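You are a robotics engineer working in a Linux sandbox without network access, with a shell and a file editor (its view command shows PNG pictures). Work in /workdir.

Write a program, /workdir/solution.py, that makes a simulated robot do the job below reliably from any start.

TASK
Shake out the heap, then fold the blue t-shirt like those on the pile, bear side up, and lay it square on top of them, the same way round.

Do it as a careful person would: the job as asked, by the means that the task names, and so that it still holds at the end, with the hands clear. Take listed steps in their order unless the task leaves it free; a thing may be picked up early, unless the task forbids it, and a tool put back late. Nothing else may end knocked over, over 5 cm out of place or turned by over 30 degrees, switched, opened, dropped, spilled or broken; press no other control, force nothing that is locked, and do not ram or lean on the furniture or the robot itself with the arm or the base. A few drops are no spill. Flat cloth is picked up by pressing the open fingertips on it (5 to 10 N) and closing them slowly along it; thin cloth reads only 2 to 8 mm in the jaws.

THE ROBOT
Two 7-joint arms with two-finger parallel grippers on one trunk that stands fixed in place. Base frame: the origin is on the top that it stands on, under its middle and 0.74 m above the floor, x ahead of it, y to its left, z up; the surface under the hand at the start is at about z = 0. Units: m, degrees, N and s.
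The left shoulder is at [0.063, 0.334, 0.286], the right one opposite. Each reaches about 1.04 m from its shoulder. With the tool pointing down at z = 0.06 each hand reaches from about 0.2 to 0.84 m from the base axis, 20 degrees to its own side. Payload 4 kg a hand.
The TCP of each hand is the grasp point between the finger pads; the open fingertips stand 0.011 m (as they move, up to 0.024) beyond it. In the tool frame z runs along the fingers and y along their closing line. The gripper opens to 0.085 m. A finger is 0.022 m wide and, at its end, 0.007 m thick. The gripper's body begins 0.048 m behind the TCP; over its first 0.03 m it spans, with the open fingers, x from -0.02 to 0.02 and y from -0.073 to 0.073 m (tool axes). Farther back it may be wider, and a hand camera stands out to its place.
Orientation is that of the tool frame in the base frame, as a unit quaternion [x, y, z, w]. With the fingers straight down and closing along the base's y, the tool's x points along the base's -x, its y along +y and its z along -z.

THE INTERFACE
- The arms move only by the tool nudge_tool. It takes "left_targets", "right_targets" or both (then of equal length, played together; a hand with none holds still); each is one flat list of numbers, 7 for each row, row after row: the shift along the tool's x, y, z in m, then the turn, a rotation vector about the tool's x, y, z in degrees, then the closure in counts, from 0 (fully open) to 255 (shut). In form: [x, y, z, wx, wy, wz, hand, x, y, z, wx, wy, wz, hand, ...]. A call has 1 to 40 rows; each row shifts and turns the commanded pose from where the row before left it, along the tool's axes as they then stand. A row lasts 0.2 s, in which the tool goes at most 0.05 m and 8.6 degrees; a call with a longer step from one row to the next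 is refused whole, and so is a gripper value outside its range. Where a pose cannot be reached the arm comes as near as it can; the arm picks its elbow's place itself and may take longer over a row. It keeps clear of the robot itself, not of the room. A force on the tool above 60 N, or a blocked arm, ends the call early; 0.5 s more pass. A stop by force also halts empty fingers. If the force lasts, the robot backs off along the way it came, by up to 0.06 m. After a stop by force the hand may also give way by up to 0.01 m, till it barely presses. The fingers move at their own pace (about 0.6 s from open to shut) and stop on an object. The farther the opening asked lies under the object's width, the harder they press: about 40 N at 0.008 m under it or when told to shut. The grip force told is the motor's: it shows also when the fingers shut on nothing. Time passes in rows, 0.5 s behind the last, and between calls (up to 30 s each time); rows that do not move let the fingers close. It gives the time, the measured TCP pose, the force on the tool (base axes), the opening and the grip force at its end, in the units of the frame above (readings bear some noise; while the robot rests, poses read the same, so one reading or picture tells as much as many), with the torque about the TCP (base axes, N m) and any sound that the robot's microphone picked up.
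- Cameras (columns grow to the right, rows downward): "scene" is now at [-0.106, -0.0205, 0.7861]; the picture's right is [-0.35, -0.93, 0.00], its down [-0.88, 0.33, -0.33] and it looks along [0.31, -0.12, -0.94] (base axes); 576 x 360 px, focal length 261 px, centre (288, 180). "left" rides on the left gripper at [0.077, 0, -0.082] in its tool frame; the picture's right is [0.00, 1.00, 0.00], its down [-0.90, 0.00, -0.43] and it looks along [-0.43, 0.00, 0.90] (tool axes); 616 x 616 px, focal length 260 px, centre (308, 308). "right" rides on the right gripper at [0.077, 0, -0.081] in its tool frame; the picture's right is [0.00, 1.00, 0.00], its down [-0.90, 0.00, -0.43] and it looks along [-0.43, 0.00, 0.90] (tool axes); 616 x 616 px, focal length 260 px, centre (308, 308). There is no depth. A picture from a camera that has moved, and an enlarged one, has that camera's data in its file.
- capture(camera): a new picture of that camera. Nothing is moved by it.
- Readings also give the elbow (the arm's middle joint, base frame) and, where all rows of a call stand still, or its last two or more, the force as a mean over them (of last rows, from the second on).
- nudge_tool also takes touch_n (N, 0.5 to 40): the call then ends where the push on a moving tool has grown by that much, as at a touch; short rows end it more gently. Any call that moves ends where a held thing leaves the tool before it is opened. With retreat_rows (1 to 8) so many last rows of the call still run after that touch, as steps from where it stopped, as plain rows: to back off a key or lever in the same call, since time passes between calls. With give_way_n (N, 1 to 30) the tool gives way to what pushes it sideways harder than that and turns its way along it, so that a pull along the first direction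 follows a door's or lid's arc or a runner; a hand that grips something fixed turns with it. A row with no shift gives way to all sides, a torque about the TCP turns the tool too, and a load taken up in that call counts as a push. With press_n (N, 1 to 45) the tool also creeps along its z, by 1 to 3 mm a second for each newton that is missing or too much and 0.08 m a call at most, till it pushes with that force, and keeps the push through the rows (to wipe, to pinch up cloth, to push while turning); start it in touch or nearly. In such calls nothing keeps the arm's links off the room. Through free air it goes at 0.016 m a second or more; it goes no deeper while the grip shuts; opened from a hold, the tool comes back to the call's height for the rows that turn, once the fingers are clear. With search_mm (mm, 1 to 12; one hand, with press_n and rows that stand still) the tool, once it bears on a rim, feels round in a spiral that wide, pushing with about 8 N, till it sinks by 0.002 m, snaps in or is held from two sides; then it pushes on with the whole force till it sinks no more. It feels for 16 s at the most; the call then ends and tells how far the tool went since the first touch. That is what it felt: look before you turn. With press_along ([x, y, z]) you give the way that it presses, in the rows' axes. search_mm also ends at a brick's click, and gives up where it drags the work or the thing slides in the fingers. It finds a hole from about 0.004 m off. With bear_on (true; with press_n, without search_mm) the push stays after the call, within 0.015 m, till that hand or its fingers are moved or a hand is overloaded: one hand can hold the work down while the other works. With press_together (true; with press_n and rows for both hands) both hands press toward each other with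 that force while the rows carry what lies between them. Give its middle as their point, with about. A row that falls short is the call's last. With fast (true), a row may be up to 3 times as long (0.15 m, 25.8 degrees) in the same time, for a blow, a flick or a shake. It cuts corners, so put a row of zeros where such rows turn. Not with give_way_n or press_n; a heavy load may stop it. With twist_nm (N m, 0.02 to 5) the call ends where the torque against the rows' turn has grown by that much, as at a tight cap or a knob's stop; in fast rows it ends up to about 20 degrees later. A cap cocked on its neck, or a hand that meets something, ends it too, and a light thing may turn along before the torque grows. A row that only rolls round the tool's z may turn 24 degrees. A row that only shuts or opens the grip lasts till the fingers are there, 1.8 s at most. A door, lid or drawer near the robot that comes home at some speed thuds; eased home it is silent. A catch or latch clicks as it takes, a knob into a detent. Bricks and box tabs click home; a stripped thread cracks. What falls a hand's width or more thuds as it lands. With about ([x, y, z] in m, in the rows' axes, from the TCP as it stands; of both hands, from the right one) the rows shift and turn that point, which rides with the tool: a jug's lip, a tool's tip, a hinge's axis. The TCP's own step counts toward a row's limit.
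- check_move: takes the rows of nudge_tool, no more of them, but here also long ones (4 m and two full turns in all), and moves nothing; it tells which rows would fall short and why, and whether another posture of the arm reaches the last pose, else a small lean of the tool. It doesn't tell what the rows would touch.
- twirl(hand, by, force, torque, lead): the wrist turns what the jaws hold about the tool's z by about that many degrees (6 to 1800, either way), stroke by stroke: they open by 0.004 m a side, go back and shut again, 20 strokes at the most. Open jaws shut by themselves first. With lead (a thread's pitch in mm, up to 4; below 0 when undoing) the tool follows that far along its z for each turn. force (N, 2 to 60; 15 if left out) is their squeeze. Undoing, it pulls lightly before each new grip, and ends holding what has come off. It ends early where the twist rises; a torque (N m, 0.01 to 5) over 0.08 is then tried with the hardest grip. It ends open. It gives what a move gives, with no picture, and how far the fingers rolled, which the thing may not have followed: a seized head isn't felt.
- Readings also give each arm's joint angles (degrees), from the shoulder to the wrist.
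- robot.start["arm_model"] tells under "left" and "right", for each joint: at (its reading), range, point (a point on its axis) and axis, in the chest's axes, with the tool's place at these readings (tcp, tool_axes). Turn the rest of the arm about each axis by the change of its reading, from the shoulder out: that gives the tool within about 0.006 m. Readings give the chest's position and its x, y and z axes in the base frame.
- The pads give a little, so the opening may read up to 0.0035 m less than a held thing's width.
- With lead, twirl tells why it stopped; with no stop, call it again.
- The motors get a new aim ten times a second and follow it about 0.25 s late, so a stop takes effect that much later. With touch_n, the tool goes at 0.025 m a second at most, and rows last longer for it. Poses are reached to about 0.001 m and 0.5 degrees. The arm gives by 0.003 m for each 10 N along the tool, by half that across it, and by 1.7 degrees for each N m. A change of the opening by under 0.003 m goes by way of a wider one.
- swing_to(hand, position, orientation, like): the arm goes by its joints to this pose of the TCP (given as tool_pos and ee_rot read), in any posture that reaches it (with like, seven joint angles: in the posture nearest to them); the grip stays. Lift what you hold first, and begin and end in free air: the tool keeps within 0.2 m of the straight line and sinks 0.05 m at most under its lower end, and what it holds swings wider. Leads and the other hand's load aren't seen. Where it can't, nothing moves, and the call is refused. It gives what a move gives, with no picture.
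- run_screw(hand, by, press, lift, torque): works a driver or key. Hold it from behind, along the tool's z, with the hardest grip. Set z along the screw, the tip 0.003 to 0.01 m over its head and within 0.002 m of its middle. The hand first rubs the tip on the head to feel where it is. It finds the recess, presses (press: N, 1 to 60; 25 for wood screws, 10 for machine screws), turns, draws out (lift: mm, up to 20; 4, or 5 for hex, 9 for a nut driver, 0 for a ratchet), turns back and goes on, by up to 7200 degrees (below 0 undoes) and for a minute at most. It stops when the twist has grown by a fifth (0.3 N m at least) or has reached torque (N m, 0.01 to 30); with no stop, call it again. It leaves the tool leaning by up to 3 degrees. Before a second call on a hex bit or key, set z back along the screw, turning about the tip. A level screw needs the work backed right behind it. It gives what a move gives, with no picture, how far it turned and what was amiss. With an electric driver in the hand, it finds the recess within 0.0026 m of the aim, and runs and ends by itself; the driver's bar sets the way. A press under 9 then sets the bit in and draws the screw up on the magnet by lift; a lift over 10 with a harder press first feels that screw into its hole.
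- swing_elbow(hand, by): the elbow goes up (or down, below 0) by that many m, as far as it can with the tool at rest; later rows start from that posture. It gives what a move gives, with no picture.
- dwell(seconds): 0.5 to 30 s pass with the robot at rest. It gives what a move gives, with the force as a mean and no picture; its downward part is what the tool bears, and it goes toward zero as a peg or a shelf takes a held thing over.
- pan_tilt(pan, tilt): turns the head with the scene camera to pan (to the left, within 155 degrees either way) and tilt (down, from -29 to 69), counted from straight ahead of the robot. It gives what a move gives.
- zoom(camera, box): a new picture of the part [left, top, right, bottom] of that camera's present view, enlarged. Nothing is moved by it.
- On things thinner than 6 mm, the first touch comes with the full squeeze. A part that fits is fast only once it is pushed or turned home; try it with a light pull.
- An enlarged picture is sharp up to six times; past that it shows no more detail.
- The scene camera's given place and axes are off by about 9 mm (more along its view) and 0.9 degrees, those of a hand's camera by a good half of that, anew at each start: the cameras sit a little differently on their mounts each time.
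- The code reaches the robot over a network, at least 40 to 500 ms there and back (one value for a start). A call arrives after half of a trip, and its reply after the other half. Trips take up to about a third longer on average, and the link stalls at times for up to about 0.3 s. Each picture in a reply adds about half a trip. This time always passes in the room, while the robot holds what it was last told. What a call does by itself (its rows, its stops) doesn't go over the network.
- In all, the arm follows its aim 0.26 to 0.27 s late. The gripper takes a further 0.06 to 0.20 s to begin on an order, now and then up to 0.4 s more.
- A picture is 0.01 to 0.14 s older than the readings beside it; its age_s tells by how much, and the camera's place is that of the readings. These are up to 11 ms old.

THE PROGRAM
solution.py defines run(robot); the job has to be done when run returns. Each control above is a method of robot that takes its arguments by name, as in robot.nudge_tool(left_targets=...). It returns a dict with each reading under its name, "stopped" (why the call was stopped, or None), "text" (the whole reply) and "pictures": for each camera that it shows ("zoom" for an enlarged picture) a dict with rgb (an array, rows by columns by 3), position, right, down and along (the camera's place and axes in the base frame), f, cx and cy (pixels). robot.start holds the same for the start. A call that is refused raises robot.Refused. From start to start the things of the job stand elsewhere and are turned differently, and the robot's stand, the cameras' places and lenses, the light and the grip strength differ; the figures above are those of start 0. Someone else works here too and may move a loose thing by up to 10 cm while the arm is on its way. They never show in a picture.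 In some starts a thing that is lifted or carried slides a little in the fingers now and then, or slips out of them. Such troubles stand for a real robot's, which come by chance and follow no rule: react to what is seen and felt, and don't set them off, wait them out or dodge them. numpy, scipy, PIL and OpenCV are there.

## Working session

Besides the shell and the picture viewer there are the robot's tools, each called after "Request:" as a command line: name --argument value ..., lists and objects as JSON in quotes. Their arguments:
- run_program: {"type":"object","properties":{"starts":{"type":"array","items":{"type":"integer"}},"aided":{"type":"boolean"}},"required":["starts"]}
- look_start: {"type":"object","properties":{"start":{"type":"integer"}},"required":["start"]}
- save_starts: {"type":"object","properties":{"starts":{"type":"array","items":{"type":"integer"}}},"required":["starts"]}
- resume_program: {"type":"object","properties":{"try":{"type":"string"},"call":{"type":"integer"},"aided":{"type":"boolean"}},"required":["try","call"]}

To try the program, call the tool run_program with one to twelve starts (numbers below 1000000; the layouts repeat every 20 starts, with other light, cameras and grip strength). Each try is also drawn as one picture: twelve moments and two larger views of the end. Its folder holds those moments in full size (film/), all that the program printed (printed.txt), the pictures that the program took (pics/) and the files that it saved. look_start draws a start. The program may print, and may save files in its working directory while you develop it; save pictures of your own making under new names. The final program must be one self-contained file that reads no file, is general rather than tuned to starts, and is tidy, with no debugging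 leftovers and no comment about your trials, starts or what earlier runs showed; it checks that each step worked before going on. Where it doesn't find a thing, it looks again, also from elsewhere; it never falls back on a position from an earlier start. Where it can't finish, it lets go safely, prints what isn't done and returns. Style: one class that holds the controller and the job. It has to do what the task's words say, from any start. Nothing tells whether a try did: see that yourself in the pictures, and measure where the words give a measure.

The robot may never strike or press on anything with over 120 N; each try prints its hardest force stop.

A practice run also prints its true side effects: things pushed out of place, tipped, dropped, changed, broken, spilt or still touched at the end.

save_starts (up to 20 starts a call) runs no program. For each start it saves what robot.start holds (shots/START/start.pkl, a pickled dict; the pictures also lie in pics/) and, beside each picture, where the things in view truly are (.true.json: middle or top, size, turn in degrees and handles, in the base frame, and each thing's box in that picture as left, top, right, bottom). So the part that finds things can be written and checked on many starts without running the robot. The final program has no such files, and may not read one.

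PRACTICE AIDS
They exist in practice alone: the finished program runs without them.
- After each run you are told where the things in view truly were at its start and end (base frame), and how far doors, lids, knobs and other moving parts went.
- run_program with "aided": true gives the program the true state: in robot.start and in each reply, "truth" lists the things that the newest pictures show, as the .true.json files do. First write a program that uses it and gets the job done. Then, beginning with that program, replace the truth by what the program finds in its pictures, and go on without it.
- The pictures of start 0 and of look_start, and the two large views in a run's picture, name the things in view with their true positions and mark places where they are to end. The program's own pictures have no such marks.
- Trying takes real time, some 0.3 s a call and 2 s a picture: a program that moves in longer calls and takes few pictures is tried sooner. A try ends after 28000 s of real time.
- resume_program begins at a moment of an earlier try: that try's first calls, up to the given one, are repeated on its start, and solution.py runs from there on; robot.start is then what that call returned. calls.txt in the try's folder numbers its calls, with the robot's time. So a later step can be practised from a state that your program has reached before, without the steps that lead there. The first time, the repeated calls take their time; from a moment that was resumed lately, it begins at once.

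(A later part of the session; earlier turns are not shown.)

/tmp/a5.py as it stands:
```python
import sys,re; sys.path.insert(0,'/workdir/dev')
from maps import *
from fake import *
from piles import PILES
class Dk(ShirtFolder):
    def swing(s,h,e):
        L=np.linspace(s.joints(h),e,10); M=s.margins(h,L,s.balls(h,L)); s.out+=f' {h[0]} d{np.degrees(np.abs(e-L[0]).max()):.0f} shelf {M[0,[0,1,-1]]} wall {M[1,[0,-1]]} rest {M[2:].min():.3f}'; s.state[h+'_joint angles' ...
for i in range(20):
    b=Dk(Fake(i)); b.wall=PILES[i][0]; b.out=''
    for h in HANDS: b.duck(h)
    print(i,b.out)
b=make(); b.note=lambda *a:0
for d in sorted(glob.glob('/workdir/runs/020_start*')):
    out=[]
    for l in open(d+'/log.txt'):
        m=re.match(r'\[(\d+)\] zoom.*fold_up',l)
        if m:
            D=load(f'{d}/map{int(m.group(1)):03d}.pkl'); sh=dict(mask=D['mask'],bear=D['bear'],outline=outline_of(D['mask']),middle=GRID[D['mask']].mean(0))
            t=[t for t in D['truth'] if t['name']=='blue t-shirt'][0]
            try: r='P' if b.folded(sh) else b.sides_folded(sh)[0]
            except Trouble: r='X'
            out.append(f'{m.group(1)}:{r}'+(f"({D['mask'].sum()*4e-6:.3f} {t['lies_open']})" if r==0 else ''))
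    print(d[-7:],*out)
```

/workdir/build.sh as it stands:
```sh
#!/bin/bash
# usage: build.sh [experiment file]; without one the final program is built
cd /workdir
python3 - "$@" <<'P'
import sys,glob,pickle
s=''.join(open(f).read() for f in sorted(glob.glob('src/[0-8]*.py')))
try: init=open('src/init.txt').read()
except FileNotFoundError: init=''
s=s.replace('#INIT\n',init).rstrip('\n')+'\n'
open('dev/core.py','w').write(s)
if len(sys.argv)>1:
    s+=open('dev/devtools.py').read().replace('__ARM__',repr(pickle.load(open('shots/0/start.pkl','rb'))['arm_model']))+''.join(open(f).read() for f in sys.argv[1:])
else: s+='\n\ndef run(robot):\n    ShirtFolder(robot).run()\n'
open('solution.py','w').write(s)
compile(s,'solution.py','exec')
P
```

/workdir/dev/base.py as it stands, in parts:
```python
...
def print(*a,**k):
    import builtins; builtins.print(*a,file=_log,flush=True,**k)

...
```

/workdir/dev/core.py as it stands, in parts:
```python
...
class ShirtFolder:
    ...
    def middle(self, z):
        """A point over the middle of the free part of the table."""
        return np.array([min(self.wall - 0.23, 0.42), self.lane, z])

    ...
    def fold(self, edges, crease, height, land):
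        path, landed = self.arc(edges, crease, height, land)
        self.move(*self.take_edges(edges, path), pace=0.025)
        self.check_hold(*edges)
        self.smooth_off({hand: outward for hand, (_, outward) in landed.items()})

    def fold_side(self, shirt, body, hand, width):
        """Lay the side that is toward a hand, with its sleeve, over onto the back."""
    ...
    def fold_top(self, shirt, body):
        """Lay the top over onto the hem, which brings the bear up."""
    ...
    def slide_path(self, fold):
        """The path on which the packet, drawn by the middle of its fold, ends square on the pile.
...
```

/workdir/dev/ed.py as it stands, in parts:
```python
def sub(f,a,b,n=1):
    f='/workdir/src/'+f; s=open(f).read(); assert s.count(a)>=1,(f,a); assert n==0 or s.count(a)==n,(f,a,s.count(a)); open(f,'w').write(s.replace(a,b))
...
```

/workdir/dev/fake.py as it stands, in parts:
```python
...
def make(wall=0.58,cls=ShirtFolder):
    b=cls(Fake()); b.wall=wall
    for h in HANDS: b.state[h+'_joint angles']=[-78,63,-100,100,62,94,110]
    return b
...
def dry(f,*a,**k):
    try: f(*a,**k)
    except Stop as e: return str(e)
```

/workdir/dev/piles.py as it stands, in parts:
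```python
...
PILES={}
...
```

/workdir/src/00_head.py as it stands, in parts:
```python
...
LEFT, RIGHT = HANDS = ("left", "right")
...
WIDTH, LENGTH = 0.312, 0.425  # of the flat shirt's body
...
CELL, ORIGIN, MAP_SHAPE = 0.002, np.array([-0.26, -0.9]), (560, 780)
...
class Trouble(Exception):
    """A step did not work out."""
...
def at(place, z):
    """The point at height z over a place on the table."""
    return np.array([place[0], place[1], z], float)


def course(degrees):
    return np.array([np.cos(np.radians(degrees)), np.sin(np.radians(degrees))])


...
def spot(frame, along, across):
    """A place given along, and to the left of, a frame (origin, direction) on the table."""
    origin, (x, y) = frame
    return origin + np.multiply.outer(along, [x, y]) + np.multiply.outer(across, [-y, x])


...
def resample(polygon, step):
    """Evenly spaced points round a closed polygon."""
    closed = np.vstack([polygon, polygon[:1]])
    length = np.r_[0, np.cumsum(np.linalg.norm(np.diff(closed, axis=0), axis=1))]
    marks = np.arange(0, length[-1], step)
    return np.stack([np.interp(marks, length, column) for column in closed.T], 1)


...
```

```bash
cd /workdir; cat src/40_handle.py
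```

```text
    # ------------------------------------------------------------------ handling cloth

    def descent(self, places, headings, z=0.0):
        """The two stations, high and low, by which hands come down on places."""
        low = self.station({hand: np.array([min(place[0], self.wall - 0.03), place[1], z + 0.012])
                            for hand, place in places.items()}, headings, True)
        return [{hand: (place + 0.1 * UP, axes) for hand, (place, axes) in low.items()},
                dict(low, stiff=(30, 2, 30))]

    def pinch(self, ways, drift=None):
        """Pinch the cloth where one of the ways comes down; tell its index and further stations.

        A hand with a drift moves by it as the jaws close, so that one finger can stay put.
        """
        index, (high, low, *further) = self.approach(ways)
        hands = [hand for hand in HANDS if hand in low]
        drift = {hand: at((drift or {}).get(hand, (0, 0)), 0) for hand in hands}
        for force, deeper in ((6, 0.0), (9, 0.6)):
            places = {hand: low[hand][0] + deeper * drift[hand] for hand in hands}
            self.move({hand: (*high[hand], AJAR) for hand in hands},
                      dict({hand: (places[hand], low[hand][1]) for hand in hands}, stiff=low["stiff"]))
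            shut = {hand: (places[hand] + drift[hand], None, SHUT) for hand in hands}
            self.move({"rows": 2}, dict(shut, rows=5, stiff=(30, 30, 30)), {}, press_n=force)
            hands = [hand for hand in hands if not self.holds(hand)]
            if not hands:
                return index, further
        raise Trouble(f"the {hands[0]} hand caught no cloth")

    def check_hold(self, *hands):
        for hand in hands:
            if not self.holds(hand):
                raise Trouble(f"the {hand} hand holds no cloth")

    def let_go(self, *hands):
        """Open the jaws a little and rise from the cloth."""
        self.move({**{hand: (None, None, LOOSE) for hand in hands}, "rows": 2},
                  {hand: () for hand in hands},
                  {hand: (self.goal[hand][0] + 0.1 * UP * (self.goal[hand][0][2] < 0.15),) for hand in hands})

    def shake(self, hands, stroke, times):
        self.check_hold(*hands)
        targets = {}
        for hand in hands:
            step = np.asarray(stroke) @ self.goal[hand][1]
            targets[hand + "_targets"] = [float(number) for sign in (1, 0, -1, 0) * times
                                          for number in (*sign * step, 0, 0, 0, SHUT)]
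        if self.call("nudge_tool", fast=True, **targets)["stopped"]:
            self.goal.update({hand: self.measured(hand) for hand in hands})
        self.check_hold(*hands)

    def middle(self, z):
        """A point over the middle of the free part of the table."""
        return np.array([min(self.wall - 0.23, 0.42), self.lane, z])

    def draw_out(self, place, inward):
        """Lift the shirt at one place, shake it loose and trail it across the free table."""
        ways = []
        for hand, heading in itertools.product(HANDS, (inward, inward + 180)):
            carry = {hand: min((90, -90), key=lambda h: abs(wrap(h - heading)))}
            stops = [self.middle(z) + [0.02, SIDE[hand] * y, 0] for y, z in
                     ((0, 0.32), (-0.04, 0.48), (-0.2, 0.46), (0, 0.25), (0.2, 0.05), (0.25, 0.02))]
            ways.append(self.descent({hand: place}, {hand: heading})
                        + [self.station({hand: at(place, 0.16)}, {hand: heading})]
                        + [self.station({hand: stop}, carry) for stop in stops])
        index, way = self.pinch(ways)
        hand = HANDS[index // 2]
        self.move(*way[:3])
        self.shake([hand], [0, 0, -0.1], 2)
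        self.move(dict(way[3], pace=0.02), *way[4:])
        self.let_go(hand)
        return []

    def pair(self, middle, span, facing, cameras):
        """A station with the hands a span apart, the left one toward the bearing facing."""
        offset = at(course(facing), 0) * span / 2
        return self.station({LEFT: middle + offset, RIGHT: middle - offset},
                            {hand: facing + cameras[hand] for hand in HANDS})

    def laying(self, span, cameras, length):
        """Stations that lay hanging cloth down, the hands going toward the wall."""
        last = self.middle(0.035)
        last[0] = min(self.wall - 0.06, last[0] + length / 2)
        first = np.array([max(last[0] - length - 0.04, 0.11), last[1], length - 0.035])
        return [self.pair(stop, span, 90, cameras) for stop in (first + 0.055 * UP, *np.linspace(first, last, 5))]

    def turning(self, span, cameras, way_round):
        """Stations that lay hanging cloth down so far turned that the hands can change places."""
        return [self.pair(self.middle(z) + [0, y, 0], span, 90 + way_round * turn, cameras)
                for y, z, turn in ((-0.15, 0.42, 30), (-0.08, 0.3, 60), (0.04, 0.16, 90), (0.2, 0.035, 105))]

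    def shake_out(self, places, by_hem):
        """Shake the shirt out between both hands and lay it down; tell where the hands left it."""
        left, right = sorted(places, key=lambda place: -place[1])
        facing, gap = bearing(left - right), np.linalg.norm(left - right)
        span = max(gap - 0.004, 0.255) if by_hem else gap + 0.015
        lift = np.linspace([*(left + right) / 2, 0.16, gap - 0.01, facing], [*self.middle(HANG), span, 90], 3)
        choices = [dict(zip(HANDS, turns)) for turns in
                   ((180, 0), (0, 180), (0, 0), (180, 180), (-90, -90), (90, 90))]
        index, way = self.pinch([
            self.descent({LEFT: left, RIGHT: right}, {hand: facing + cameras[hand] for hand in HANDS})
            + [self.pair(stop[:3], *stop[3:], cameras) for stop in lift]
            + self.laying(span, cameras, LENGTH if by_hem else 0.33) for cameras in choices])
        cameras = choices[index]
        self.move(*way[:3])
        self.shake(HANDS, [0.07, 0, -0.04], 2)
        self.call("dwell", seconds=0.5)
        length, bear = self.look_hanging()
        self.note("hanging", span, length, bear)
        way = self.laying(span, cameras, LENGTH if by_hem else min(length, 0.4))
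        if by_hem and bear > 0.001:
            way = max((self.turning(span, cameras, way_round) for way_round in (1, -1)),
                      key=lambda option: self.from_here(option)[0])
        self.move(*way, pace=0.035)
        left_at = [self.goal[hand][0][:2] for hand in HANDS]
        self.let_go(*HANDS)
        return left_at

    def take_edges(self, edges, path, rounded=False):
        """Gather up edges, given as (place, outward bearing); tell the stations of the path.

        The path lists (fingertip places, turns of the jaws since the pinch) for the hands.
        A rounded edge is met aslant from outside, so that the jaws close round its crest.
        """
        ways = []
        for sides in itertools.product((90, -90), repeat=len(edges)):
            headings = {hand: edges[hand][1] + side for hand, side in zip(edges, sides)}
            starts = {hand: place - (TAB - 0.017) * course(outward) for hand, (place, outward) in edges.items()}
            high, low = self.descent(starts, headings)
            if rounded:
                high = {hand: (low[hand][0] + at(0.07 * course(outward), 0.07), low[hand][1])
                        for hand, (_, outward) in edges.items()}
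            ways.append([high, low] + [self.station(places, {hand: headings[hand] + turns[hand] for hand in edges})
                                       for places, turns in path])
        return self.pinch(ways, {hand: -0.017 * course(edges[hand][1]) for hand in edges})[1]

    @staticmethod
    def arc(edges, crease, height, land):
        """The path on which held edges go over a crease (a frame), and the edges as they land."""
        landed, path = {}, []
        for hand, (place, outward) in edges.items():
            along, across = within(crease, place)
            landed[hand] = spot(crease, along, -across), 2 * bearing(crease[1]) - outward
        for angle in np.radians([40, 75, 110, 145, 180]):
            share, places, turns = (1 - np.cos(angle)) / 2, {}, {}
            for hand in edges:
                start, end = (place - TAB * course(outward) for place, outward in (edges[hand], landed[hand]))
                rise = height * np.linalg.norm(end - start) * np.sin(angle)
                places[hand] = at(start + share * (end - start), land + rise)
                turns[hand] = share * wrap(landed[hand][1] + 180 - edges[hand][1])
            path.append((places, turns))
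        return path, landed

    def smooth_off(self, outwards):
        """Let go of edges and stroke them flat in doing so."""
        self.move({**{hand: (None, None, 205) for hand in outwards}, "rows": 2}, {hand: () for hand in outwards},
                  {hand: (self.goal[hand][0] + at(0.03 * course(outward), 0.003),)
                   for hand, outward in outwards.items()}, pace=0.012)
        self.move({hand: (self.goal[hand][0] + 0.1 * UP,) for hand in outwards})
```

```bash
cd /workdir; cat src/50_job.py
```

```text
    # ------------------------------------------------------------------ the job

    def get_ready(self):
        """Find the wall, the free part of the table and the pile."""
        self.call("pan_tilt", pan=-5, tilt=60)
        self.survey()
        self.move({hand: (None, None, LOOSE) for hand in HANDS})
        for hand in HANDS:
            self.duck(hand)
        self.park()
        bare = self.survey()
        taken = GRID[morph(~bare, cv2.MORPH_OPEN, 4) & (GRID > 0.22).all(-1) & (GRID[..., 0] < self.wall - 0.05)]
        self.lane = np.clip(taken[:, 1].min(initial=1) - 0.36, -0.08, -0.01)
        self.note("lane", self.wall, self.lane)
        self.calibrate(bare)
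        self.survey()
        self.find_pile()

    def recover(self):
        """After a mishap, put down what is still held and get the hands clear."""
        holding = [hand for hand in HANDS if self.holds(hand) and self.goal[hand][0][2] > 0.2]
        busy = [hand for hand in HANDS if self.grip[hand] == SHUT or self.goal[hand][0][2] < 0.1]
        if holding:
            with contextlib.suppress(Trouble):
                self.move(*(self.station({hand: self.middle(z) + [0, 0.2 * SIDE[hand], 0] for hand in busy},
                                         {hand: self.heading(hand) for hand in busy}) for z in (0.25, 0.03)))
        if busy:
            with contextlib.suppress(Trouble):
                self.move({hand: (None, None, LOOSE) for hand in busy})
                self.let_go(*busy)

    def persist(self, step, times):
        """Do a step, and begin it anew where it goes wrong."""
        for _ in range(times - 1):
            try:
                return step()
            except Trouble as trouble:
                self.note("again", step.__name__, trouble)
                self.recover()
        return step()

    def heading(self, hand):
        """The side that a hand's camera would be on with the fingers set upright."""
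        axes = self.goal[hand][1]
        return bearing([axes[0, 0] - axes[1, 1], axes[1, 0] + axes[0, 1]])

    @staticmethod
    def lies_on_its_face(shirt, body):
        """Whether the shirt lies at full length with its bear down and its neck toward the robot."""
        return (shirt["bear"].sum() * CELL ** 2 < 0.0005 and abs(wrap(bearing(body[1]) - 180)) < 15
                and within(body, shirt["outline"])[0].max() > LENGTH - 0.05)

    def fetch(self):
        """Look for the shirt with a hand's camera, and carry it to the free table."""
        place, z = None, 0.0
        for view in (spot(self.pile, 0.15, 0), np.array([0.36, -0.4]), self.middle(0)[:2]):
            with contextlib.suppress(Trouble):
                depth = ndimage.distance_transform_edt(self.look_down(view, 0.02, self.off_pile(0.04))["mask"])
                place = GRID.reshape(-1, 2)[depth.argmax()]
                break
        if place is None and self.reached_pile:
            place, z = spot(self.pile, 0.04, 0), PILE_TOP + 0.005
        if place is None:
            raise Trouble("the shirt is not to be seen")
        stops = at(place, 0.2), at(place, 0.4), at((0.33, place[1]), 0.42), self.middle(0.42), self.middle(0.08)
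        self.move(*self.pinch([self.descent({RIGHT: place}, {RIGHT: heading}, z)
                               + [self.station({RIGHT: stop}, {RIGHT: heading}) for stop in stops]
                               for heading in (90, -90, 0, 180)])[1])
        self.let_go(RIGHT)
        self.reached_pile = False

    def find_shirt(self):
        """Map the shirt on the free table, after fetching it there if need be."""
        with contextlib.suppress(Trouble):
            shirt = self.look()
            if shirt["middle"][1] > -0.36:
                return shirt
        self.fetch()
        return self.look()

    def corner_pairs(self, tips, left_at, by_hem):
        """Pairs of corners to shake the shirt by, the best first, without the one just left.

        Sharp corners far apart open it most; those a body's width apart may be the hem's.
        """
        pairs = []
        for (a, _, sharp_a), (b, _, sharp_b) in itertools.combinations(tips, 2):
            gap = np.linalg.norm(a - b)
            fresh = any(all(np.linalg.norm(tip - place) > 0.11 for place in left_at) for tip in (a, b))
            if fresh and by_hem and 0.15 < gap < 0.31:
                pairs.append((sharp_a + sharp_b + self.random.uniform(0, 20), a, b))
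            if fresh and not by_hem and gap > 0.27:
                pairs.append((1000 * gap + min(sharp_a, 90) + min(sharp_b, 90), a, b))
        return [pair[1:] for pair in sorted(pairs, key=lambda pair: -pair[0])]

    def single_grips(self, shirt, tips):
        """Places to lift the shirt by with one hand, the best first."""
        tips = tips + [(shirt["middle"], self.random.uniform(0, 180), 0)]
        return [tip[:2] for tip in sorted(tips, key=lambda tip: (
            0.3 * abs(tip[0][0] - 0.4) - np.linalg.norm(tip[0] - shirt["middle"])
            - 0.0005 * min(tip[2], 90) + self.random.uniform(0, 0.02)))]

    def spread(self):
        """Shake the shirt out till it lies flat and ready for folding."""
        left_at, by_corners, by_hem, misses = [], 0, 0, 0
        for _ in range(20):
            shirt = self.persist(self.find_shirt, 3)
            body = self.body_of(shirt)
            self.note("spread", bool(body), shirt["area"], body and within(body, shirt["outline"])[0].max())
            if body and self.lies_on_its_face(shirt, body) and shirt["area"] > 0.127 - 0.003 * by_hem:
                return
            tips = [(tip + (TAB + 0.015 * (misses % 4)) * inward, bearing(inward), sharpness)
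                    for tip, inward, sharpness in corners_of(shirt["outline"])]
            steps = []
            if body and by_hem < 5:
                steps += [(self.shake_out, spot(body, 0.014, np.array([1, -1]) * (WIDTH / 2 - 0.016)), True)]
            if by_corners in (2, 4):
                steps += [(self.shake_out, pair, True) for pair in self.corner_pairs(tips, left_at, True)[:2]]
            if by_corners < 6:
                steps += [(self.shake_out, pair, False) for pair in self.corner_pairs(tips, left_at, False)[:2]]
            steps += [(self.draw_out, *grip) for grip in self.single_grips(shirt, tips)]
            try:
                left_at, misses = self.first_with_room(steps), 0
                by_corners, by_hem = (by_corners + (not body), by_hem + bool(body)) if left_at else (0, 0)
            except Trouble as trouble:
                self.note("trouble", trouble)
                left_at, misses = [], misses + 1
                self.recover()
        raise Trouble("the shirt could not be shaken out flat")

    def fold(self, edges, crease, height, land):
        path, landed = self.arc(edges, crease, height, land)
        self.move(*self.take_edges(edges, path), pace=0.025)
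        self.check_hold(*edges)
        self.smooth_off({hand: outward for hand, (_, outward) in landed.items()})

    def fold_side(self, shirt, body, hand, width):
        """Lay the side that is toward a hand, with its sleeve, over onto the back."""
        side = -SIDE[hand]
        outward = bearing(body[1]) + 90 * side
        along, across = within(body, shirt["outline"])
        sleeve = shirt["outline"][np.argmax(side * across + 0.25 * along - (along < 0.2))]
        edge = (side * across)[along < 0.04].max()
        hem = spot(body, 0.018, side * np.clip(edge, width / 2 - 0.025, width / 2 + 0.01))
        crease = spot(body, 0, side * (width / 2 - FLAP - 0.004)), body[1]
        self.first_with_room((self.fold, {hand: (hem, outward + slant), OTHER[hand]: (sleeve, outward + slant)},
                              crease, 0.3, 0.018) for slant in (0, 15, -15))

    def fold_top(self, shirt, body):
        """Lay the top over onto the hem, which brings the bear up."""
        cells = GRID[shirt["mask"]]
        along = within(body, cells)[0]
        lower, upper = cells[along < 0.12].mean(0), cells[along > along.max() - 0.12].mean(0)
        strip, neck = (upper, unit(upper - lower)), bearing(upper - lower)
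        along, across = within(strip, shirt["outline"])

        def shoulder(out):
            return spot(strip, along[np.abs(across - out) < 0.004].max(initial=along.max() - 0.04), out)

        to_wall = self.wall - spot(strip, along.max(), 0)[0]
        crease = spot(strip, along.max() - min(PILE_LENGTH + 0.007, to_wall / 2), 0), course(neck + 90)
        self.first_with_room(
            (self.fold, {hand: (shoulder(-out * side), neck - slant * side) for hand, side in SIDE.items()},
             crease, 0.26, 0.024) for out, slant in ((0.078, 55), (0.082, 70), (0.078, 40)))

    def sides_folded(self, shirt):
        """How many sides of the shirt lie folded in, and the frame of its body."""
        for count in range(3):
            width = WIDTH - count * FLAP
            body = self.body_of(shirt, width, laid_out=True)
            if body:
                along, across = within(body, shirt["outline"])
                self.note("sides", count, across.min() + width / 2, across.max() - width / 2, along.max())
                if along.max() > LENGTH - 0.07 and all(
                        (-SIDE[hand] * across).max() < width / 2 + 0.04 for hand in HANDS[:count]):
                    return count, body
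        raise Trouble("the shirt did not fold as it should")

    def folded(self, shirt):
        """The shirt as a packet, if it has the pile's size and shows its bear; else None."""
        packet = self.packet_of(shirt)
        if packet:
            self.note("packet", packet["size"], bearing(packet["frame"][1]), shirt["bear"].sum() * CELL ** 2)
        if (packet and np.abs(packet["size"] - [PILE_LENGTH, PILE_WIDTH]).max() < 0.05
                and packet["bear"].sum() * CELL ** 2 > 0.004):
            return packet
        return None

    def fold_up(self):
        """Fold both sides in and then the top down, looking at the result of each fold."""
        self.note("sleeves")
        for _ in range(8):
            shirt = self.look()
            if self.folded(shirt):
                return
            count, body = self.sides_folded(shirt)
            try:
                if count < 2:
                    self.fold_side(shirt, body, HANDS[count], WIDTH - count * FLAP)
                else:
                    self.fold_top(shirt, body)
            except Trouble as trouble:
                self.note("trouble", trouble)
                self.recover()
        raise Trouble("the shirt could not be folded")

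    def slide_path(self, fold):
        """The path on which the packet, drawn by the middle of its fold, ends square on the pile.

        The packet trails like a cart, so the path is laid out for its axle. The hand rises
        before the pile, so that the packet's corners clear the pile's edge.
        """
        axle = 0.15
        end, corner = axle - PILE_LENGTH / 2 + 0.006, spot(self.pile, 0.28, 0)
        stops = [spot(fold, axle, 0), spot(fold, axle - 0.1, 0),
                 np.array([max(corner[0] + 0.07, 0.32), max(corner[1] + 0.1, self.pile[0][1] + 0.05)]),
                 corner, spot(self.pile, end, 0)]
        track = interpolate.BSpline([0, 0, 0, 1, 2, 3, 3, 3], stops, 2)
        path = []
        for share in np.linspace(0, 3, 22)[1:]:
            ahead = unit(track(share, 1))
            place = track(share) + (axle - TAB) * ahead
            z = np.interp(np.linalg.norm(place - spot(self.pile, end - axle + TAB, 0)),
                          [0, 0.06, 0.15, 0.26, 0.34], [0.072, 0.08, 0.11, 0.11, 0.025])
            path.append(({RIGHT: at(place, z)}, {RIGHT: bearing(-ahead) - bearing(fold[1])}))
        return path

    def stack(self):
        """Draw the folded shirt onto the pile."""
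        self.find_pile()
        packet = self.folded(self.look())
        if packet is None or abs(bearing(packet["frame"][1]) - 30) > 70:
            raise Trouble("the folded shirt does not lie ready")
        frame = packet["middle"], packet["frame"][1]
        along, across = within(frame, packet["outline"])
        fold = spot(frame, along[np.abs(across) < 0.015].min() + 0.002, 0), frame[1]
        way = self.take_edges({RIGHT: (fold[0], bearing(-fold[1]))}, self.slide_path(fold), rounded=True)
        self.reached_pile = True
        self.move(*way, pace=0.025)
        self.check_hold(RIGHT)
        self.smooth_off({RIGHT: bearing(-self.pile[1])})

    def check_stack(self):
        """See that the shirt lies on the pile, square, bear up and the same way round."""
        top = self.folded(self.look_down(self.pile[0], PILE_TOP + 0.02))
        if top is None:
            raise Trouble("the shirt does not lie folded on the pile")
        along, across = within(self.pile, GRID[top["bear"]])
        slant = np.degrees(np.arctan2(2 * np.cov(along, across)[0, 1], along.var() - across.var())) / 2
        overhang = (top["mask"] & self.off_pile(0.03)).sum() * CELL ** 2
        self.note("stacked", along.mean(), across.mean(), slant, overhang)
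        if not (-0.08 < along.mean() < 0 and abs(across.mean()) < 0.03 and abs(slant) < 20 and overhang < 0.001):
            raise Trouble("the shirt does not lie square on the pile")

    def do_job(self):
        self.spread()
        self.fold_up()
        self.persist(self.stack, 2)
        self.persist(self.check_stack, 2)

    def run(self):
        try:
            self.persist(self.get_ready, 3)
            self.persist(self.do_job, 4)
        except Trouble as trouble:
            self.recover()
            print(f"The shirt is not folded and stacked as asked: {trouble}.")
        if self.wall:
            with contextlib.suppress(Trouble):
                self.park()
```

```bash
cd /workdir; cat dev/fake.py dev/t.py dev/piles.py dev/all.py dev/ed.py dev/notes.sh; cat dev/devtools.py | cut -c1-220
```

```text
import pickle, numpy as np
from core import *
np.set_printoptions(precision=3,suppress=True,linewidth=200)
class Fake:
    class Refused(Exception): pass
    def __init__(s,i=13): s.start=pickle.load(open(f'/workdir/shots/{i}/start.pkl','rb'))
def make(wall=0.58,cls=ShirtFolder):
    b=cls(Fake()); b.wall=wall
    for h in HANDS: b.state[h+'_joint angles']=[-78,63,-100,100,62,94,110]
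    return b
def lean(R): return np.degrees(np.arccos(-R[2,2])).round(), round(bearing(R[:,2]))
import time
NAMES='shelf wall handle side back low floor post own joint strain'.split()
def why(b,ways):
    t=time.time()
    try: i,way,post=b.plan(ways)
    except Trouble: return 'NONE %.1fs'%(time.time()-t)
    out=[];B={};room=1
    for h in post:
        P,B[h],m=b.rehearse(h,post[h][None],way); room=min(room,m.min())
        k,r,_=np.unravel_index(m.argmin(),m.shape)
        d=[round(np.degrees(np.linalg.norm(turn_between(a[h][1],c[h][1])))) for a,c in zip(ways[i],way)]
        out.append(f'{h[0]}:{NAMES[k]}@{r}/{len(P)}={m.min():.3f} {d}'.replace(', ',','))
    if len(B)==2: g=b.arm_gap(*B.values()).min(); out.append(f'arms {g:.3f}'); room=min(room,g)
    return f'{room:.3f} #{i} {time.time()-t:.1f}s '+' '.join(out)
class Stop(Exception): pass
class Dry(ShirtFolder):
    def approach(s,ways): s.ways=ways; raise Stop(why(s,ways))
def dry(f,*a,**k):
    try: f(*a,**k)
    except Stop as e: return str(e)
import sys; sys.path.insert(0,'/workdir/dev')
from fake import *
from piles import PILES
H=np.array([(0,.156),(.24,.156),(.222,.19),(.307,.244),(.379,.131),(.416,.06),(.426,.055),(.413,0)]); T=np.vstack([H,H[::-1][1:]*[1,-1]])
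class All(Dry):
    def first_with_room(s,steps):
        for m,*a in steps: print('    ',dry(m,*a))
for wall,lane in ((0.572,-0.01),(0.572,-0.07),(0.572,-0.03)):
    b=make(wall,All); b.lane=lane; b.note=lambda *a:0; print('wall',wall,lane); A=np.array
    body=(A([min(wall-0.06,b.middle(0)[0]+0.21)+0.02,lane]),course(180))
    print('D',dry(b.shake_out,spot(body,0.014,A([.14,-.14])),True))
    def state(lo,hi):
        P=T.copy(); P[:,1]=P[:,1].clip(lo,hi); return dict(outline=resample(spot(body,*P.T),0.004)),(spot(body,0,(max(lo,-.156)+min(hi,.156))/2),body[1])
    print('side1'); b.fold_side(*state(-.21,.21),LEFT,WIDTH)
    print('side2'); b.fold_side(*state(-.0945,.21),RIGHT,0.25)
    print('top'); b.fold_top(*state(-.0945,.0945))
for k in ():
    wall,c,n=PILES[k]; b=make(wall,Dry); b.pile=(c,course(n)); fold=(np.array([min(wall-0.25,0.45),-0.02]),course(0))
    path=b.slide_path(fold); print(k,dry(b.take_edges,{RIGHT:(fold[0],180)},path,tilt=15))
import json,glob,numpy as np
from core import course
PILES={}
for i in range(20):
    T=[t for f in glob.glob(f'/workdir/shots/{i}/pics/*.true.json') for t in (lambda j:j if isinstance(j,list) else j.get('things',j))(json.load(open(f)))]
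    f=max((t for t in T if t['name']=='folded blue t-shirt'),key=lambda t:t['centre'][2],default=None)
    h=next(t for t in T if t['name']=='blue t-shirt')
    if f: PILES[i]=(round(h['centre'][0]*20)/20+0.522,np.array(f['centre'][:2]),f['yaw']+90)
PILES[5]=(0.572,np.array([0.001,-0.635]),9.)
def main(b):
    b.run()
def sub(f,a,b,n=1):
    f='/workdir/src/'+f; s=open(f).read(); assert s.count(a)>=1,(f,a); assert n==0 or s.count(a)==n,(f,a,s.count(a)); open(f,'w').write(s.replace(a,b))
def between(f,a,b,new):
    f='/workdir/src/'+f; s=open(f).read(); i=s.index(a); j=s.index(b,i) if b else len(s); open(f,'w').write(s[:i]+new+s[j:])
H,M,V,A,J='00_head.py','20_motion.py','30_vision.py','40_handle.py','50_job.py'
#!/bin/bash
# notes, stops and pinch widths of all tries of a run
for d in /workdir/runs/$1_start*; do echo "== $(basename $d)"; python3 - $d "${2:-.}" <<'P'
import sys,re
out=[];n=0
for l in open(sys.argv[1]+'/log.txt'):
    m=re.match(r'\[(\d+)\]',l)
    if m: n=m.group(1)
    if 'NOTE' in l:
        t=re.sub(r'np.float\d+','',l.split('NOTE')[1].strip()); t=re.sub(r'(\d\.\d{3})\d+',r'\1',t); t=re.sub(r'\s+',' ',t)
        if t.startswith('calibration'): t='cal %.1f'%max(abs(float(x)) for x in t.split('] [')[1].strip(' ]').split())
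        out.append(f'{n}:'+t[:110])
    elif 'STOP' in l and 'as was asked' not in l: out.append(f'{n}:STOP '+l.split('STOP')[1][:70])
    elif 'nudge_tool' in l and ' pinch' in l:
        w=[float(x) for x in re.findall(r' w (\S+)',l)]
        if max(w)<0.025: out.append(f'{n}:w'+'/'.join('%.1f'%(1000*x) for x in w))
print(' | '.join(o for o in out if re.search(sys.argv[2],o)))
P
done


import time, pickle, traceback
_log = open('log.txt', 'w')
def log(*a):
    print(*a, file=_log, flush=True)
np.set_printoptions(precision=3, suppress=True, linewidth=200)
ARM = __ARM__
CAP = 900
class Dev(ShirtFolder):
    n = 0
    def __init__(s, robot):
        if 'arm_model' not in robot.start: robot.start['arm_model'] = ARM
        super().__init__(robot); s.t0 = s.state['t']
        s.variant = int(robot.start['pictures']['scene']['rgb'].sum()) if 'scene' in robot.start.get('pictures', {}) else 0
        for h in HANDS:
            w = s.state[h + '_gripper_width']; s.grip[h] = SHUT if s.state[h + '_finger_force'] > 5 else int(np.clip(255 * (1 - w / 0.085), 0, 255))
    def call(s, name, **k):
        t = time.time()
        if s.state['t'] > s.t0 + CAP: raise RuntimeError('time cap')
        try: o = super().call(name, **k)
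        except Trouble as e:
            s.n += 1; log(f'[{s.n}] REFUSED', name, e); raise
        s.n += 1
        msg = f"[{s.n}] {name} real {time.time()-t:.1f} t={s.state['t']} " + '<'.join(f.name for f in traceback.extract_stack()[::-1][1:5] if f.name not in ('move', 'swing', 'travel','run','main','<module>'))
        if o.get('stopped'): msg += ' STOP ' + o['stopped']
        for h in HANDS:
            if k.get('hand') == h or h + '_targets' in k:
                msg += f" | {h[0]} {s.state[h+'_tool_pos']} w {s.state[h+'_gripper_width']} F {s.state[h+'_ft_force']} q {np.round(s.state[h+'_joint angles']).astype(int).tolist()} m {float(s.margins(h, s.joints(h), s.ba
                if name == 'nudge_tool': msg += f" e {np.linalg.norm(s.measured(h)[0]-s.goal[h][0])*1000:.1f}"
                if 'like' in k: msg += f" dq {np.abs(np.array(k['like'])-s.state[h+'_joint angles']).max():.0f} like {np.round(k['like']).astype(int).tolist()}"
        for line in o['text'].split('\n'):
            if any(w in line for w in ('leant', 'hardest', 'sound', 'heard', 'short')): msg += ' !! ' + line
        log(msg)
        if 'truth' in o and name in ('capture', 'zoom'):
            t = s.truth()
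            if t: log('   truth', {k: t.get(k) for k in ('own_corners', 'neck', 'lies_open', 'top_z')})
        return o
    def note(s, *a): log('   NOTE', *a)
    def note_map(s, rgb, mask, bear):
        pickle.dump(dict(png=cv2.imencode('.png', rgb)[1], mask=np.packbits(mask), bear=np.packbits(bear), truth=s.state.get('truth'), wall=s.wall, wood=s.wood, mount=s.mount, pile=s.pile, lane=s.lane), open(f'map{s.n:03
    def truth(s, name='blue t-shirt'):
        for t in s.state.get('truth', []):
            if t['name'] == name: return t
    def refine(s, way, p, u):
        t = time.process_time(); r = super().refine(way, p, u)
        d = max(np.degrees(np.linalg.norm(turn_between(a[h][1], b[h][1]))) for a, b in zip(way, r[1]) for h in p)
        if d > 1 or r[0] < 0.008: log(f'   plan room {r[0]:.3f} under way {u} lean {d:.0f} cpu {time.process_time()-t:.2f}')
        return r
    def route(s, h, e, w):
        t = time.process_time(); r = super().route(h, e, w)
        if len(r) > 1: log(f'   route {len(r)} cpu {time.process_time()-t:.2f}')
        return r
def run(robot):
    b = Dev(robot)
    try: main(b)
    except Exception: log(traceback.format_exc()); print(traceback.format_exc()[-300:])
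def restore(b):
    b.wall, b.wood, b.mount = STATE['wall'], np.array(STATE['wood']), np.array(STATE['mount'])
    b.pile = tuple(np.array(x) for x in STATE['pile']); b.lane = STATE['lane']; b.head = b.capture('scene')
```

```bash
cd /workdir; cat > dev/walls.py <<'E'
WALL={i:0.572 for i in (1,4,5,7,11,12,13,15,17,18)}
WALL.update({i:0.622 for i in (0,8,9,10,19)}); WALL[14]=0.672; WALL.update({i:0.722 for i in (2,3,6,16)})
E
sed -i 's/from piles import PILES/from walls import WALL/; s/PILES\[i\]\[0\]/WALL[i]/' /tmp/a5.py; python3 /tmp/a5.py 2>&1 | cut -c1-330
```

```text
0  l d7 shelf [-0.011 -0.007  0.03 ] wall [0.156 0.241] rest 0.112 r d10 shelf [-0.024 -0.019  0.027] wall [0.18  0.232] rest 0.073
1  l d9 shelf [-0.024 -0.019  0.026] wall [0.105 0.194] rest 0.072 r d11 shelf [-0.013 -0.01   0.027] wall [0.255 0.274] rest 0.025
2  r d8 shelf [-0.03  -0.025  0.027] wall [0.231 0.26 ] rest 0.066
3  l d3 shelf [-0.01  -0.006  0.026] wall [0.261 0.302] rest 0.084 r d7 shelf [-0.038 -0.029  0.028] wall [0.202 0.219] rest 0.090
4  l d12 shelf [-0.035 -0.029  0.029] wall [0.107 0.235] rest 0.098 r d10 shelf [-0.035 -0.029  0.027] wall [0.236 0.265] rest 0.020
5  l d17 shelf [-0.046 -0.04   0.029] wall [0.023 0.169] rest 0.069 r d11 shelf [-0.031 -0.024  0.029] wall [0.246 0.273] rest 0.014
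6  l d1 shelf [0.008 0.01  0.026] wall [0.256 0.27 ] rest 0.105 r d3 shelf [-0.01  -0.005  0.032] wall [0.264 0.303] rest 0.087
7  l d2 shelf [0.001 0.004 0.025] wall [0.107 0.104] rest -0.008 r d1 shelf [0.023 0.023 0.027] wall [0.182 0.184] rest 0.043
8  l d6 shelf [-0.007 -0.003  0.027] wall [0.157 0.225] rest 0.111 r d6 shelf [-0.004 -0.001  0.027] wall [0.233 0.257] rest 0.036
9  l d8 shelf [-0.019 -0.014  0.03 ] wall [0.156 0.255] rest 0.118 r d5 shelf [-0.004 -0.001  0.025] wall [0.254 0.277] rest 0.030
10  l d4 shelf [-0.025 -0.019  0.027] wall [-0.005  0.022] rest 0.040 r d7 shelf [-0.018 -0.013  0.025] wall [0.252 0.286] rest 0.031
11  l d8 shelf [-0.     0.002  0.025] wall [-0.054  0.032] rest 0.052 r d8 shelf [-0.024 -0.02   0.026] wall [0.233 0.255] rest 0.033
12  l d5 shelf [-0.004 -0.001  0.027] wall [0.031 0.047] rest 0.071 r d8 shelf [-0.016 -0.011  0.026] wall [0.178 0.206] rest 0.032
13  l d9 shelf [-0.018 -0.013  0.031] wall [0.028 0.046] rest 0.077 r d9 shelf [-0.02  -0.016  0.025] wall [0.182 0.228] rest 0.041
14  l d6 shelf [-0.012 -0.008  0.029] wall [0.046 0.064] rest 0.062 r d1 shelf [0.023 0.023 0.027] wall [0.3   0.304] rest 0.081
15  l d8 shelf [-0.021 -0.017  0.028] wall [0.022 0.094] rest 0.044 r d6 shelf [-0.002  0.001  0.026] wall [0.275 0.279] rest 0.015
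16  l d1 shelf [0.007 0.009 0.026] wall [0.26  0.275] rest 0.098
17  l d9 shelf [-0.027 -0.022  0.029] wall [0.107 0.201] rest 0.088 r d2 shelf [0.015 0.016 0.027] wall [0.164 0.172] rest 0.045
18  l d8 shelf [-0.021 -0.016  0.03 ] wall [0.105 0.193] rest 0.069 r d11 shelf [-0.021 -0.016  0.025] wall [0.215 0.213] rest 0.038
19  l d4 shelf [0.006 0.008 0.027] wall [-0.004  0.037] rest 0.062 r d5 shelf [-0.003  0.     0.026] wall [0.271 0.298] rest 0.040
_start1
start10 152:0(0.140 0.95) 176:1 201:2 220:P 231:P
start11
start13 443:0(0.132 0.87) 467:1 491:2 515:P 526:P
start15 159:0(0.123 0.82) 182:1 204:2 656:0(0.128 0.85) 680:1 703:2 730:P 739:P
start16 137:0(0.142 0.95) 157:1 183:2 200:P 207:P
start17 360:0(0.123 0.83) 385:1 407:2 574:0(0.126 0.85) 594:1 617:2 970:0(0.126 0.84) 993:1 1000:1
start18 520:0(0.126 0.84) 544:1 567:2 592:P 601:P
_start5 172:0(0.126 0.83) 195:1 441:0(0.124 0.82) 464:1 600:0(0.124 0.83) 624:1 647:2 685:P 694:P
_start6 139:0(0.136 0.9) 159:1 630:0(0.138 0.89) 649:1 673:2 689:P 696:P
_start7 167:0(0.124 0.83) 190:1 211:2 371:0(0.125 0.82) 394:1 415:2 620:0(0.130 0.86) 642:1 665:2 700:P 709:P
_start9 152:0(0.137 0.91) 179:1 201:2 224:P 233:P
```

```bash
cd /workdir; cat > dev/t.py <<'E'
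import sys; sys.path.insert(0,'/workdir/dev')
from fake import *
from piles import PILES
from walls import WALL
H=np.array([(0,.156),(.24,.156),(.222,.19),(.307,.244),(.379,.131),(.416,.06),(.426,.055),(.413,0)]); T=np.vstack([H,H[::-1][1:]*[1,-1]])
class All(Dry):
    def first_with_room(s,steps):
        for m,*a in steps: print('    ',dry(m,*a))
for wall,lane in ((0.572,-0.01),(0.572,-0.08),(0.722,-0.03)):
    b=make(wall,All); b.lane=lane; b.note=lambda *a:0; print('wall',wall,lane); A=np.array
    body=(A([min(wall-0.06,b.middle(0)[0]+0.21)+0.02,lane]),course(180))
    print('D',dry(b.shake_out,spot(body,0.014,A([.14,-.14])),True))
    def state(lo,hi):
        P=T.copy(); P[:,1]=P[:,1].clip(lo,hi); O=resample(spot(body,*P.T),0.004)
        mask=cv2.fillPoly(np.zeros(MAP_SHAPE,np.uint8),[np.round((O-ORIGIN)/CELL).astype(np.int32)[:,::-1].copy()],1)>0
        return dict(outline=O,mask=mask),(spot(body,0,(max(lo,-.156)+min(hi,.156))/2),body[1])
    print('side1'); b.fold_side(*state(-.21,.21),LEFT,WIDTH)
    print('side2'); b.fold_side(*state(-.0945,.21),RIGHT,0.25)
    print('top'); b.fold_top(*state(-.0945,.0945))
for k in sorted(PILES):
    _,c,n=PILES[k]; wall=WALL[k]; b=make(wall,Dry); b.lane=-0.02; b.pile=(c,course(n)); fold=(np.array([min(wall-0.25,0.45),-0.02]),course(0))
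    path=b.slide_path(fold); print(k,c,round(n),dry(b.take_edges,{RIGHT:(fold[0],180)},path,rounded=True))
    def nope(*a): raise Trouble('x')
    for view in (spot(b.pile, 0.15, 0), np.array([0.36, -0.4]), b.middle(0)[:2]): print('     view',dry(b.look_down,view,0.02)[:12],end='')
    b.look_down=nope; b.reached_pile=True; print('\n     fetch',dry(b.fetch))
E
python3 dev/t.py 2>&1 | cut -c1-170
```

```text
wall 0.572 -0.01
D 0.029 #5 1.3s l:wall@36/37=0.029 [0,0,0,0,0,0,0,0,0,0,0] r:wall@36/37=0.029 [0,0,0,0,0,0,0,0,0,0,0] arms 0.153
side1
     0.022 #0 0.7s l:shelf@0/17=0.023 [14,8,3,3,4,3,1] r:wall@11/17=0.030 [1,4,2,3,3,2,2] arms 0.022
     0.023 #0 0.7s l:shelf@0/18=0.023 [6,6,5,4,3,1,3] r:joint@13/18=0.028 [4,6,3,2,1,1,1] arms 0.026
     0.021 #0 0.6s l:handle@5/17=0.021 [6,6,4,3,6,4,8] r:wall@10/17=0.028 [0,0,0,1,0,0,0] arms 0.032
side2
     0.020 #3 0.6s l:wall@12/17=0.031 [0,0,0,0,0,0,0] r:wall@0/17=0.020 [6,6,4,3,3,2,2] arms 0.021
     0.022 #3 0.6s l:joint@14/17=0.033 [0,0,0,0,0,0,0] r:wall@3/17=0.022 [6,6,1,2,0,0,0] arms 0.033
     0.022 #3 0.6s l:wall@11/18=0.028 [3,7,3,2,1,1,1] r:wall@3/18=0.022 [5,4,3,3,2,1,1] arms 0.024
top
     0.024 #1 0.8s l:shelf@14/22=0.024 [2,2,1,2,3,0,2] r:wall@21/22=0.024 [4,5,2,1,1,2,1] arms 0.062
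     0.023 #1 0.8s l:handle@0/25=0.023 [5,3,3,5,3,6,7] r:wall@24/25=0.025 [1,1,1,1,2,3,5] arms 0.031
     0.013 #1 3.8s l:joint@3/21=0.013 [21,9,8,6,5,6,7] r:joint@3/21=0.013 [20,11,7,3,4,5,6] arms 0.037
wall 0.572 -0.08
D 0.024 #5 1.3s l:wall@3/38=0.024 [0,0,0,0,0,0,0,0,0,0,0] r:wall@37/38=0.029 [0,0,0,0,0,0,0,0,0,0,0] arms 0.153
side1
     0.012 #0 0.9s l:wall@3/18=0.012 [10,4,11,8,6,5,4] r:joint@17/18=0.030 [1,3,1,0,0,0,1] arms 0.028
     0.024 #0 0.7s l:shelf@0/18=0.024 [6,6,6,4,3,1,2] r:shelf@16/18=0.027 [7,9,4,2,0,1,2] arms 0.027
     0.022 #0 0.7s l:wall@0/17=0.022 [8,6,7,7,4,4,2] r:joint@16/17=0.029 [0,0,0,0,0,0,0] arms 0.026
side2
     0.017 #3 0.8s l:wall@10/17=0.040 [15,3,4,3,2,1,1] r:wall@0/17=0.024 [8,7,4,3,3,1,1] arms 0.017
     0.015 #3 0.7s l:wall@9/16=0.032 [14,3,9,4,2,1,0] r:wall@3/16=0.024 [7,6,4,3,1,1,0] arms 0.015
     0.014 #3 0.9s l:wall@12/18=0.040 [6,4,2,1,1,1,1] r:wall@3/18=0.023 [8,5,5,4,2,1,1] arms 0.014
top
     0.021 #1 0.8s l:shelf@14/22=0.021 [2,0,1,2,3,2,4] r:joint@21/22=0.022 [7,7,3,2,2,4,9] arms 0.071
     0.014 #0 1.1s l:wall@1/28=0.014 [11,10,6,4,1,3,3] r:wall@27/28=0.023 [2,2,2,2,1,2,3] arms 0.030
     0.013 #1 1.6s l:joint@2/21=0.023 [13,16,10,6,5,4,3] r:joint@3/21=0.013 [22,11,6,4,7,6,4] arms 0.084
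wall 0.722 -0.03
D 0.019 #0 1.8s l:wall@3/41=0.019 [4,1,3,1,1,0,0,0,0,0,0] r:wall@3/41=0.019 [4,1,3,1,1,0,0,0,0,0,0] arms 0.104
side1
     0.022 #0 0.6s l:wall@0/17=0.022 [0,0,0,0,0,0,0] r:strain@4/17=0.046 [0,0,0,0,0,0,0] arms 0.078
     0.021 #0 0.6s l:wall@0/18=0.021 [0,0,0,0,0,0,0] r:strain@4/18=0.050 [0,0,0,0,0,0,0] arms 0.081
     0.023 #0 0.7s l:wall@9/18=0.023 [0,0,0,0,0,0,0] r:joint@15/18=0.048 [0,0,0,0,0,0,0] arms 0.083
side2
     0.025 #2 0.7s l:strain@8/17=0.025 [0,0,2,1,1,0,0] r:wall@3/17=0.027 [2,2,1,0,0,1,1] arms 0.054
     0.023 #2 0.6s l:post@3/18=0.023 [0,0,0,0,0,0,0] r:wall@9/18=0.023 [0,0,0,0,0,0,0] arms 0.046
     0.021 #2 0.7s l:strain@9/18=0.033 [0,0,0,0,0,0,0] r:wall@0/18=0.021 [0,0,0,0,0,0,0] arms 0.058
top
     0.025 #1 0.8s l:shelf@22/23=0.025 [0,0,0,0,0,0,0] r:wall@19/23=0.030 [0,0,0,0,0,0,0] arms 0.077
     0.018 #1 0.9s l:shelf@24/26=0.018 [0,0,0,0,0,0,0] r:shelf@25/26=0.022 [0,0,0,0,0,0,0] arms 0.059
     0.030 #1 0.7s l:wall@17/18=0.031 [0,0,0,0,0,0,0] r:wall@17/18=0.030 [0,0,0,0,0,0,0] arms 0.093
0 [ 0.07  -0.556] 11 0.034 #1 0.3s r:joint@42/44=0.034 [0,0,0,0,0,0,0,0,0,0,0,0,0,0,0,0,0,0,0,0,0,0,0]
     view 0.019 #0 0.3     view 0.018 #0 0.3     view 0.027 #0 0.2
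     fetch 0.023 #0 0.9s r:joint@17/43=0.023 [5,1,14,63,52,21,21]
1 [-0.011 -0.568] -22 0.032 #1 0.4s r:joint@11/48=0.032 [0,0,0,0,0,0,0,0,0,0,0,0,0,0,0,0,0,0,0,0,0,0,0]
     view 0.019 #0 0.2     view 0.018 #0 0.2     view 0.025 #0 0.2
     fetch NONE 3.2s
2 [ 0.253 -0.599] 21 0.041 #1 0.4s r:strain@14/44=0.041 [0,0,0,0,0,0,0,0,0,0,0,0,0,0,0,0,0,0,0,0,0,0,0]
     view 0.023 #0 0.2     view 0.018 #0 0.2     view 0.030 #0 0.2
     fetch NONE 2.4s
3 [ 0.246 -0.612] -29 0.030 #0 0.4s r:joint@53/54=0.030 [0,0,0,0,0,0,0,0,0,0,0,0,0,0,0,0,0,0,0,0,0,0,0]
     view 0.030 #3 0.2     view 0.018 #0 0.2     view 0.030 #0 0.2
     fetch NONE 1.8s
5 [ 0.001 -0.635] 9 0.031 #1 0.3s r:joint@14/45=0.031 [0,0,0,0,0,0,0,0,0,0,0,0,0,0,0,0,0,0,0,0,0,0,0]
     view 0.020 #0 0.2     view 0.018 #0 0.2     view 0.025 #0 0.2
     fetch NONE 2.6s
6 [ 0.194 -0.617] 27 0.039 #1 0.3s r:strain@17/41=0.039 [0,0,0,0,0,0,0,0,0,0,0,0,0,0,0,0,0,0,0,0,0,0,0]
     view 0.020 #0 0.2     view 0.018 #0 0.2     view 0.030 #0 0.2
     fetch NONE 2.5s
7 [-0.027 -0.576] 15 0.019 #1 0.4s r:joint@41/42=0.019 [0,0,0,0,0,0,0,0,0,0,0,0,0,0,0,0,0,0,0,0,0,0,0]
     view 0.018 #0 0.2     view 0.018 #0 0.2     view 0.025 #0 0.2
     fetch 0.019 #0 1.0s r:joint@34/47=0.019 [7,3,20,60,51,25,12]
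8 [ 0.077 -0.575] -9 0.034 #1 0.4s r:shelf@0/48=0.034 [0,0,0,0,0,0,0,0,0,0,0,0,0,0,0,0,0,0,0,0,0,0,0]
     view 0.021 #0 0.2     view 0.018 #0 0.2     view 0.027 #0 0.2
     fetch NONE 2.9s
9 [ 0.072 -0.561] 17 0.034 #1 0.3s r:joint@37/41=0.034 [0,0,0,0,0,0,0,0,0,0,0,0,0,0,0,0,0,0,0,0,0,0,0]
     view 0.024 #0 0.2     view 0.018 #0 0.2     view 0.027 #0 0.2
     fetch 0.018 #0 0.8s r:joint@13/44=0.018 [3,1,20,64,52,14,18]
10 [ 0.082 -0.535] 0 0.033 #1 0.4s r:joint@44/46=0.033 [0,0,0,0,0,0,0,0,0,0,0,0,0,0,0,0,0,0,0,0,0,0,0]
     view 0.019 #0 0.2     view 0.018 #0 0.2     view 0.027 #0 0.2
     fetch 0.024 #0 0.8s r:joint@17/44=0.024 [6,0,20,70,52,20,16]
11 [ 0.067 -0.559] 1 0.034 #1 0.3s r:joint@12/46=0.034 [0,0,0,0,0,0,0,0,0,0,0,0,0,0,0,0,0,0,0,0,0,0,0]
     view 0.021 #0 0.2     view 0.018 #0 0.2     view 0.025 #0 0.2
     fetch 0.022 #0 0.8s r:joint@15/41=0.022 [6,3,21,66,44,17,9]
13 [ 0.074 -0.551] 14 0.034 #1 0.3s r:joint@13/43=0.034 [0,0,0,0,0,0,0,0,0,0,0,0,0,0,0,0,0,0,0,0,0,0,0]
     view 0.018 #0 0.2     view 0.018 #0 0.2     view 0.025 #0 0.2
     fetch 0.022 #2 1.4s r:strain@6/41=0.022 [4,4,17,63,44,19,18]
14 [ 0.194 -0.525] -1 0.033 #1 0.3s r:joint@46/48=0.033 [0,0,0,0,0,0,0,0,0,0,0,0,0,0,0,0,0,0,0,0,0,0,0]
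     view 0.023 #0 0.2     view 0.018 #0 0.2     view 0.030 #0 0.2
     fetch 0.023 #0 0.7s r:joint@11/37=0.023 [1,0,12,71,38,10,11]
15 [-0.007 -0.575] 3 0.032 #1 0.3s r:joint@19/46=0.032 [0,0,0,0,0,0,0,0,0,0,0,0,0,0,0,0,0,0,0,0,0,0,0]
     view 0.018 #0 0.2     view 0.018 #0 0.2     view 0.025 #0 0.2
     fetch 0.019 #0 1.2s r:post@52/54=0.019 [14,3,54,79,66,30,17]
16 [ 0.135 -0.613] 25 0.019 #1 0.3s r:shelf@12/41=0.019 [0,0,0,0,0,0,0,0,0,0,0,0,0,0,0,0,0,0,0,0,0,0,0]
     view 0.025 #0 0.2     view 0.018 #0 0.2     view 0.030 #0 0.2
     fetch NONE 1.9s
17 [ 0.091 -0.591] 18 0.036 #1 0.3s r:joint@39/44=0.036 [0,0,0,0,0,0,0,0,0,0,0,0,0,0,0,0,0,0,0,0,0,0,0]
     view 0.024 #0 0.2     view 0.018 #0 0.2     view 0.025 #0 0.2
     fetch 0.024 #0 1.3s r:shelf@11/45=0.024 [6,2,29,75,53,24,9]
18 [-0.012 -0.594] -21 0.032 #1 0.3s r:joint@13/48=0.032 [0,0,0,0,0,0,0,0,0,0,0,0,0,0,0,0,0,0,0,0,0,0,0]
     view 0.019 #0 0.2     view 0.018 #0 0.2     view 0.025 #0 0.2
     fetch NONE 2.5s
```

```bash
cd /workdir; python3 - <<'E'
import sys; sys.path.insert(0,'dev')
from ed import *
sub(J,'''        stops = at(place, 0.2), at(place, 0.4), at((0.33, place[1]), 0.42), self.middle(0.42), self.middle(0.08)
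''','''        stops = at(place, 0.26), at((0.36, place[1]), 0.34), self.middle(0.34), self.middle(0.05) + [0, 0.12, 0]
''')
E
./build.sh dev/all.py; python3 dev/t.py 2>&1 | grep fetch | cut -c1-170
```

```text
     fetch 0.020 #0 0.7s r:strain@29/34=0.020 [2,4,20,26,11,24]
     fetch 0.019 #0 0.7s r:joint@13/38=0.019 [11,13,25,19,13,20]
     fetch NONE 2.2s
     fetch NONE 2.1s
     fetch NONE 2.9s
     fetch NONE 2.1s
     fetch 0.021 #0 0.6s r:shelf@14/37=0.021 [1,4,24,20,18,23]
     fetch 0.020 #0 0.7s r:shelf@31/36=0.020 [6,5,23,18,19,41]
     fetch 0.020 #0 0.7s r:strain@29/34=0.020 [2,4,20,26,11,24]
     fetch 0.021 #0 0.7s r:shelf@31/34=0.021 [2,4,19,26,11,22]
     fetch 0.020 #0 0.6s r:joint@11/34=0.020 [8,11,35,19,9,17]
     fetch 0.019 #0 0.7s r:joint@14/34=0.019 [10,16,42,24,18,15]
     fetch 0.022 #0 0.7s r:joint@13/33=0.022 [2,4,18,30,9,16]
     fetch 0.024 #0 0.8s r:joint@13/37=0.024 [8,8,27,25,13,20]
     fetch NONE 3.0s
     fetch 0.018 #0 0.6s r:joint@10/35=0.018 [15,19,40,16,13,19]
     fetch NONE 2.8s
```

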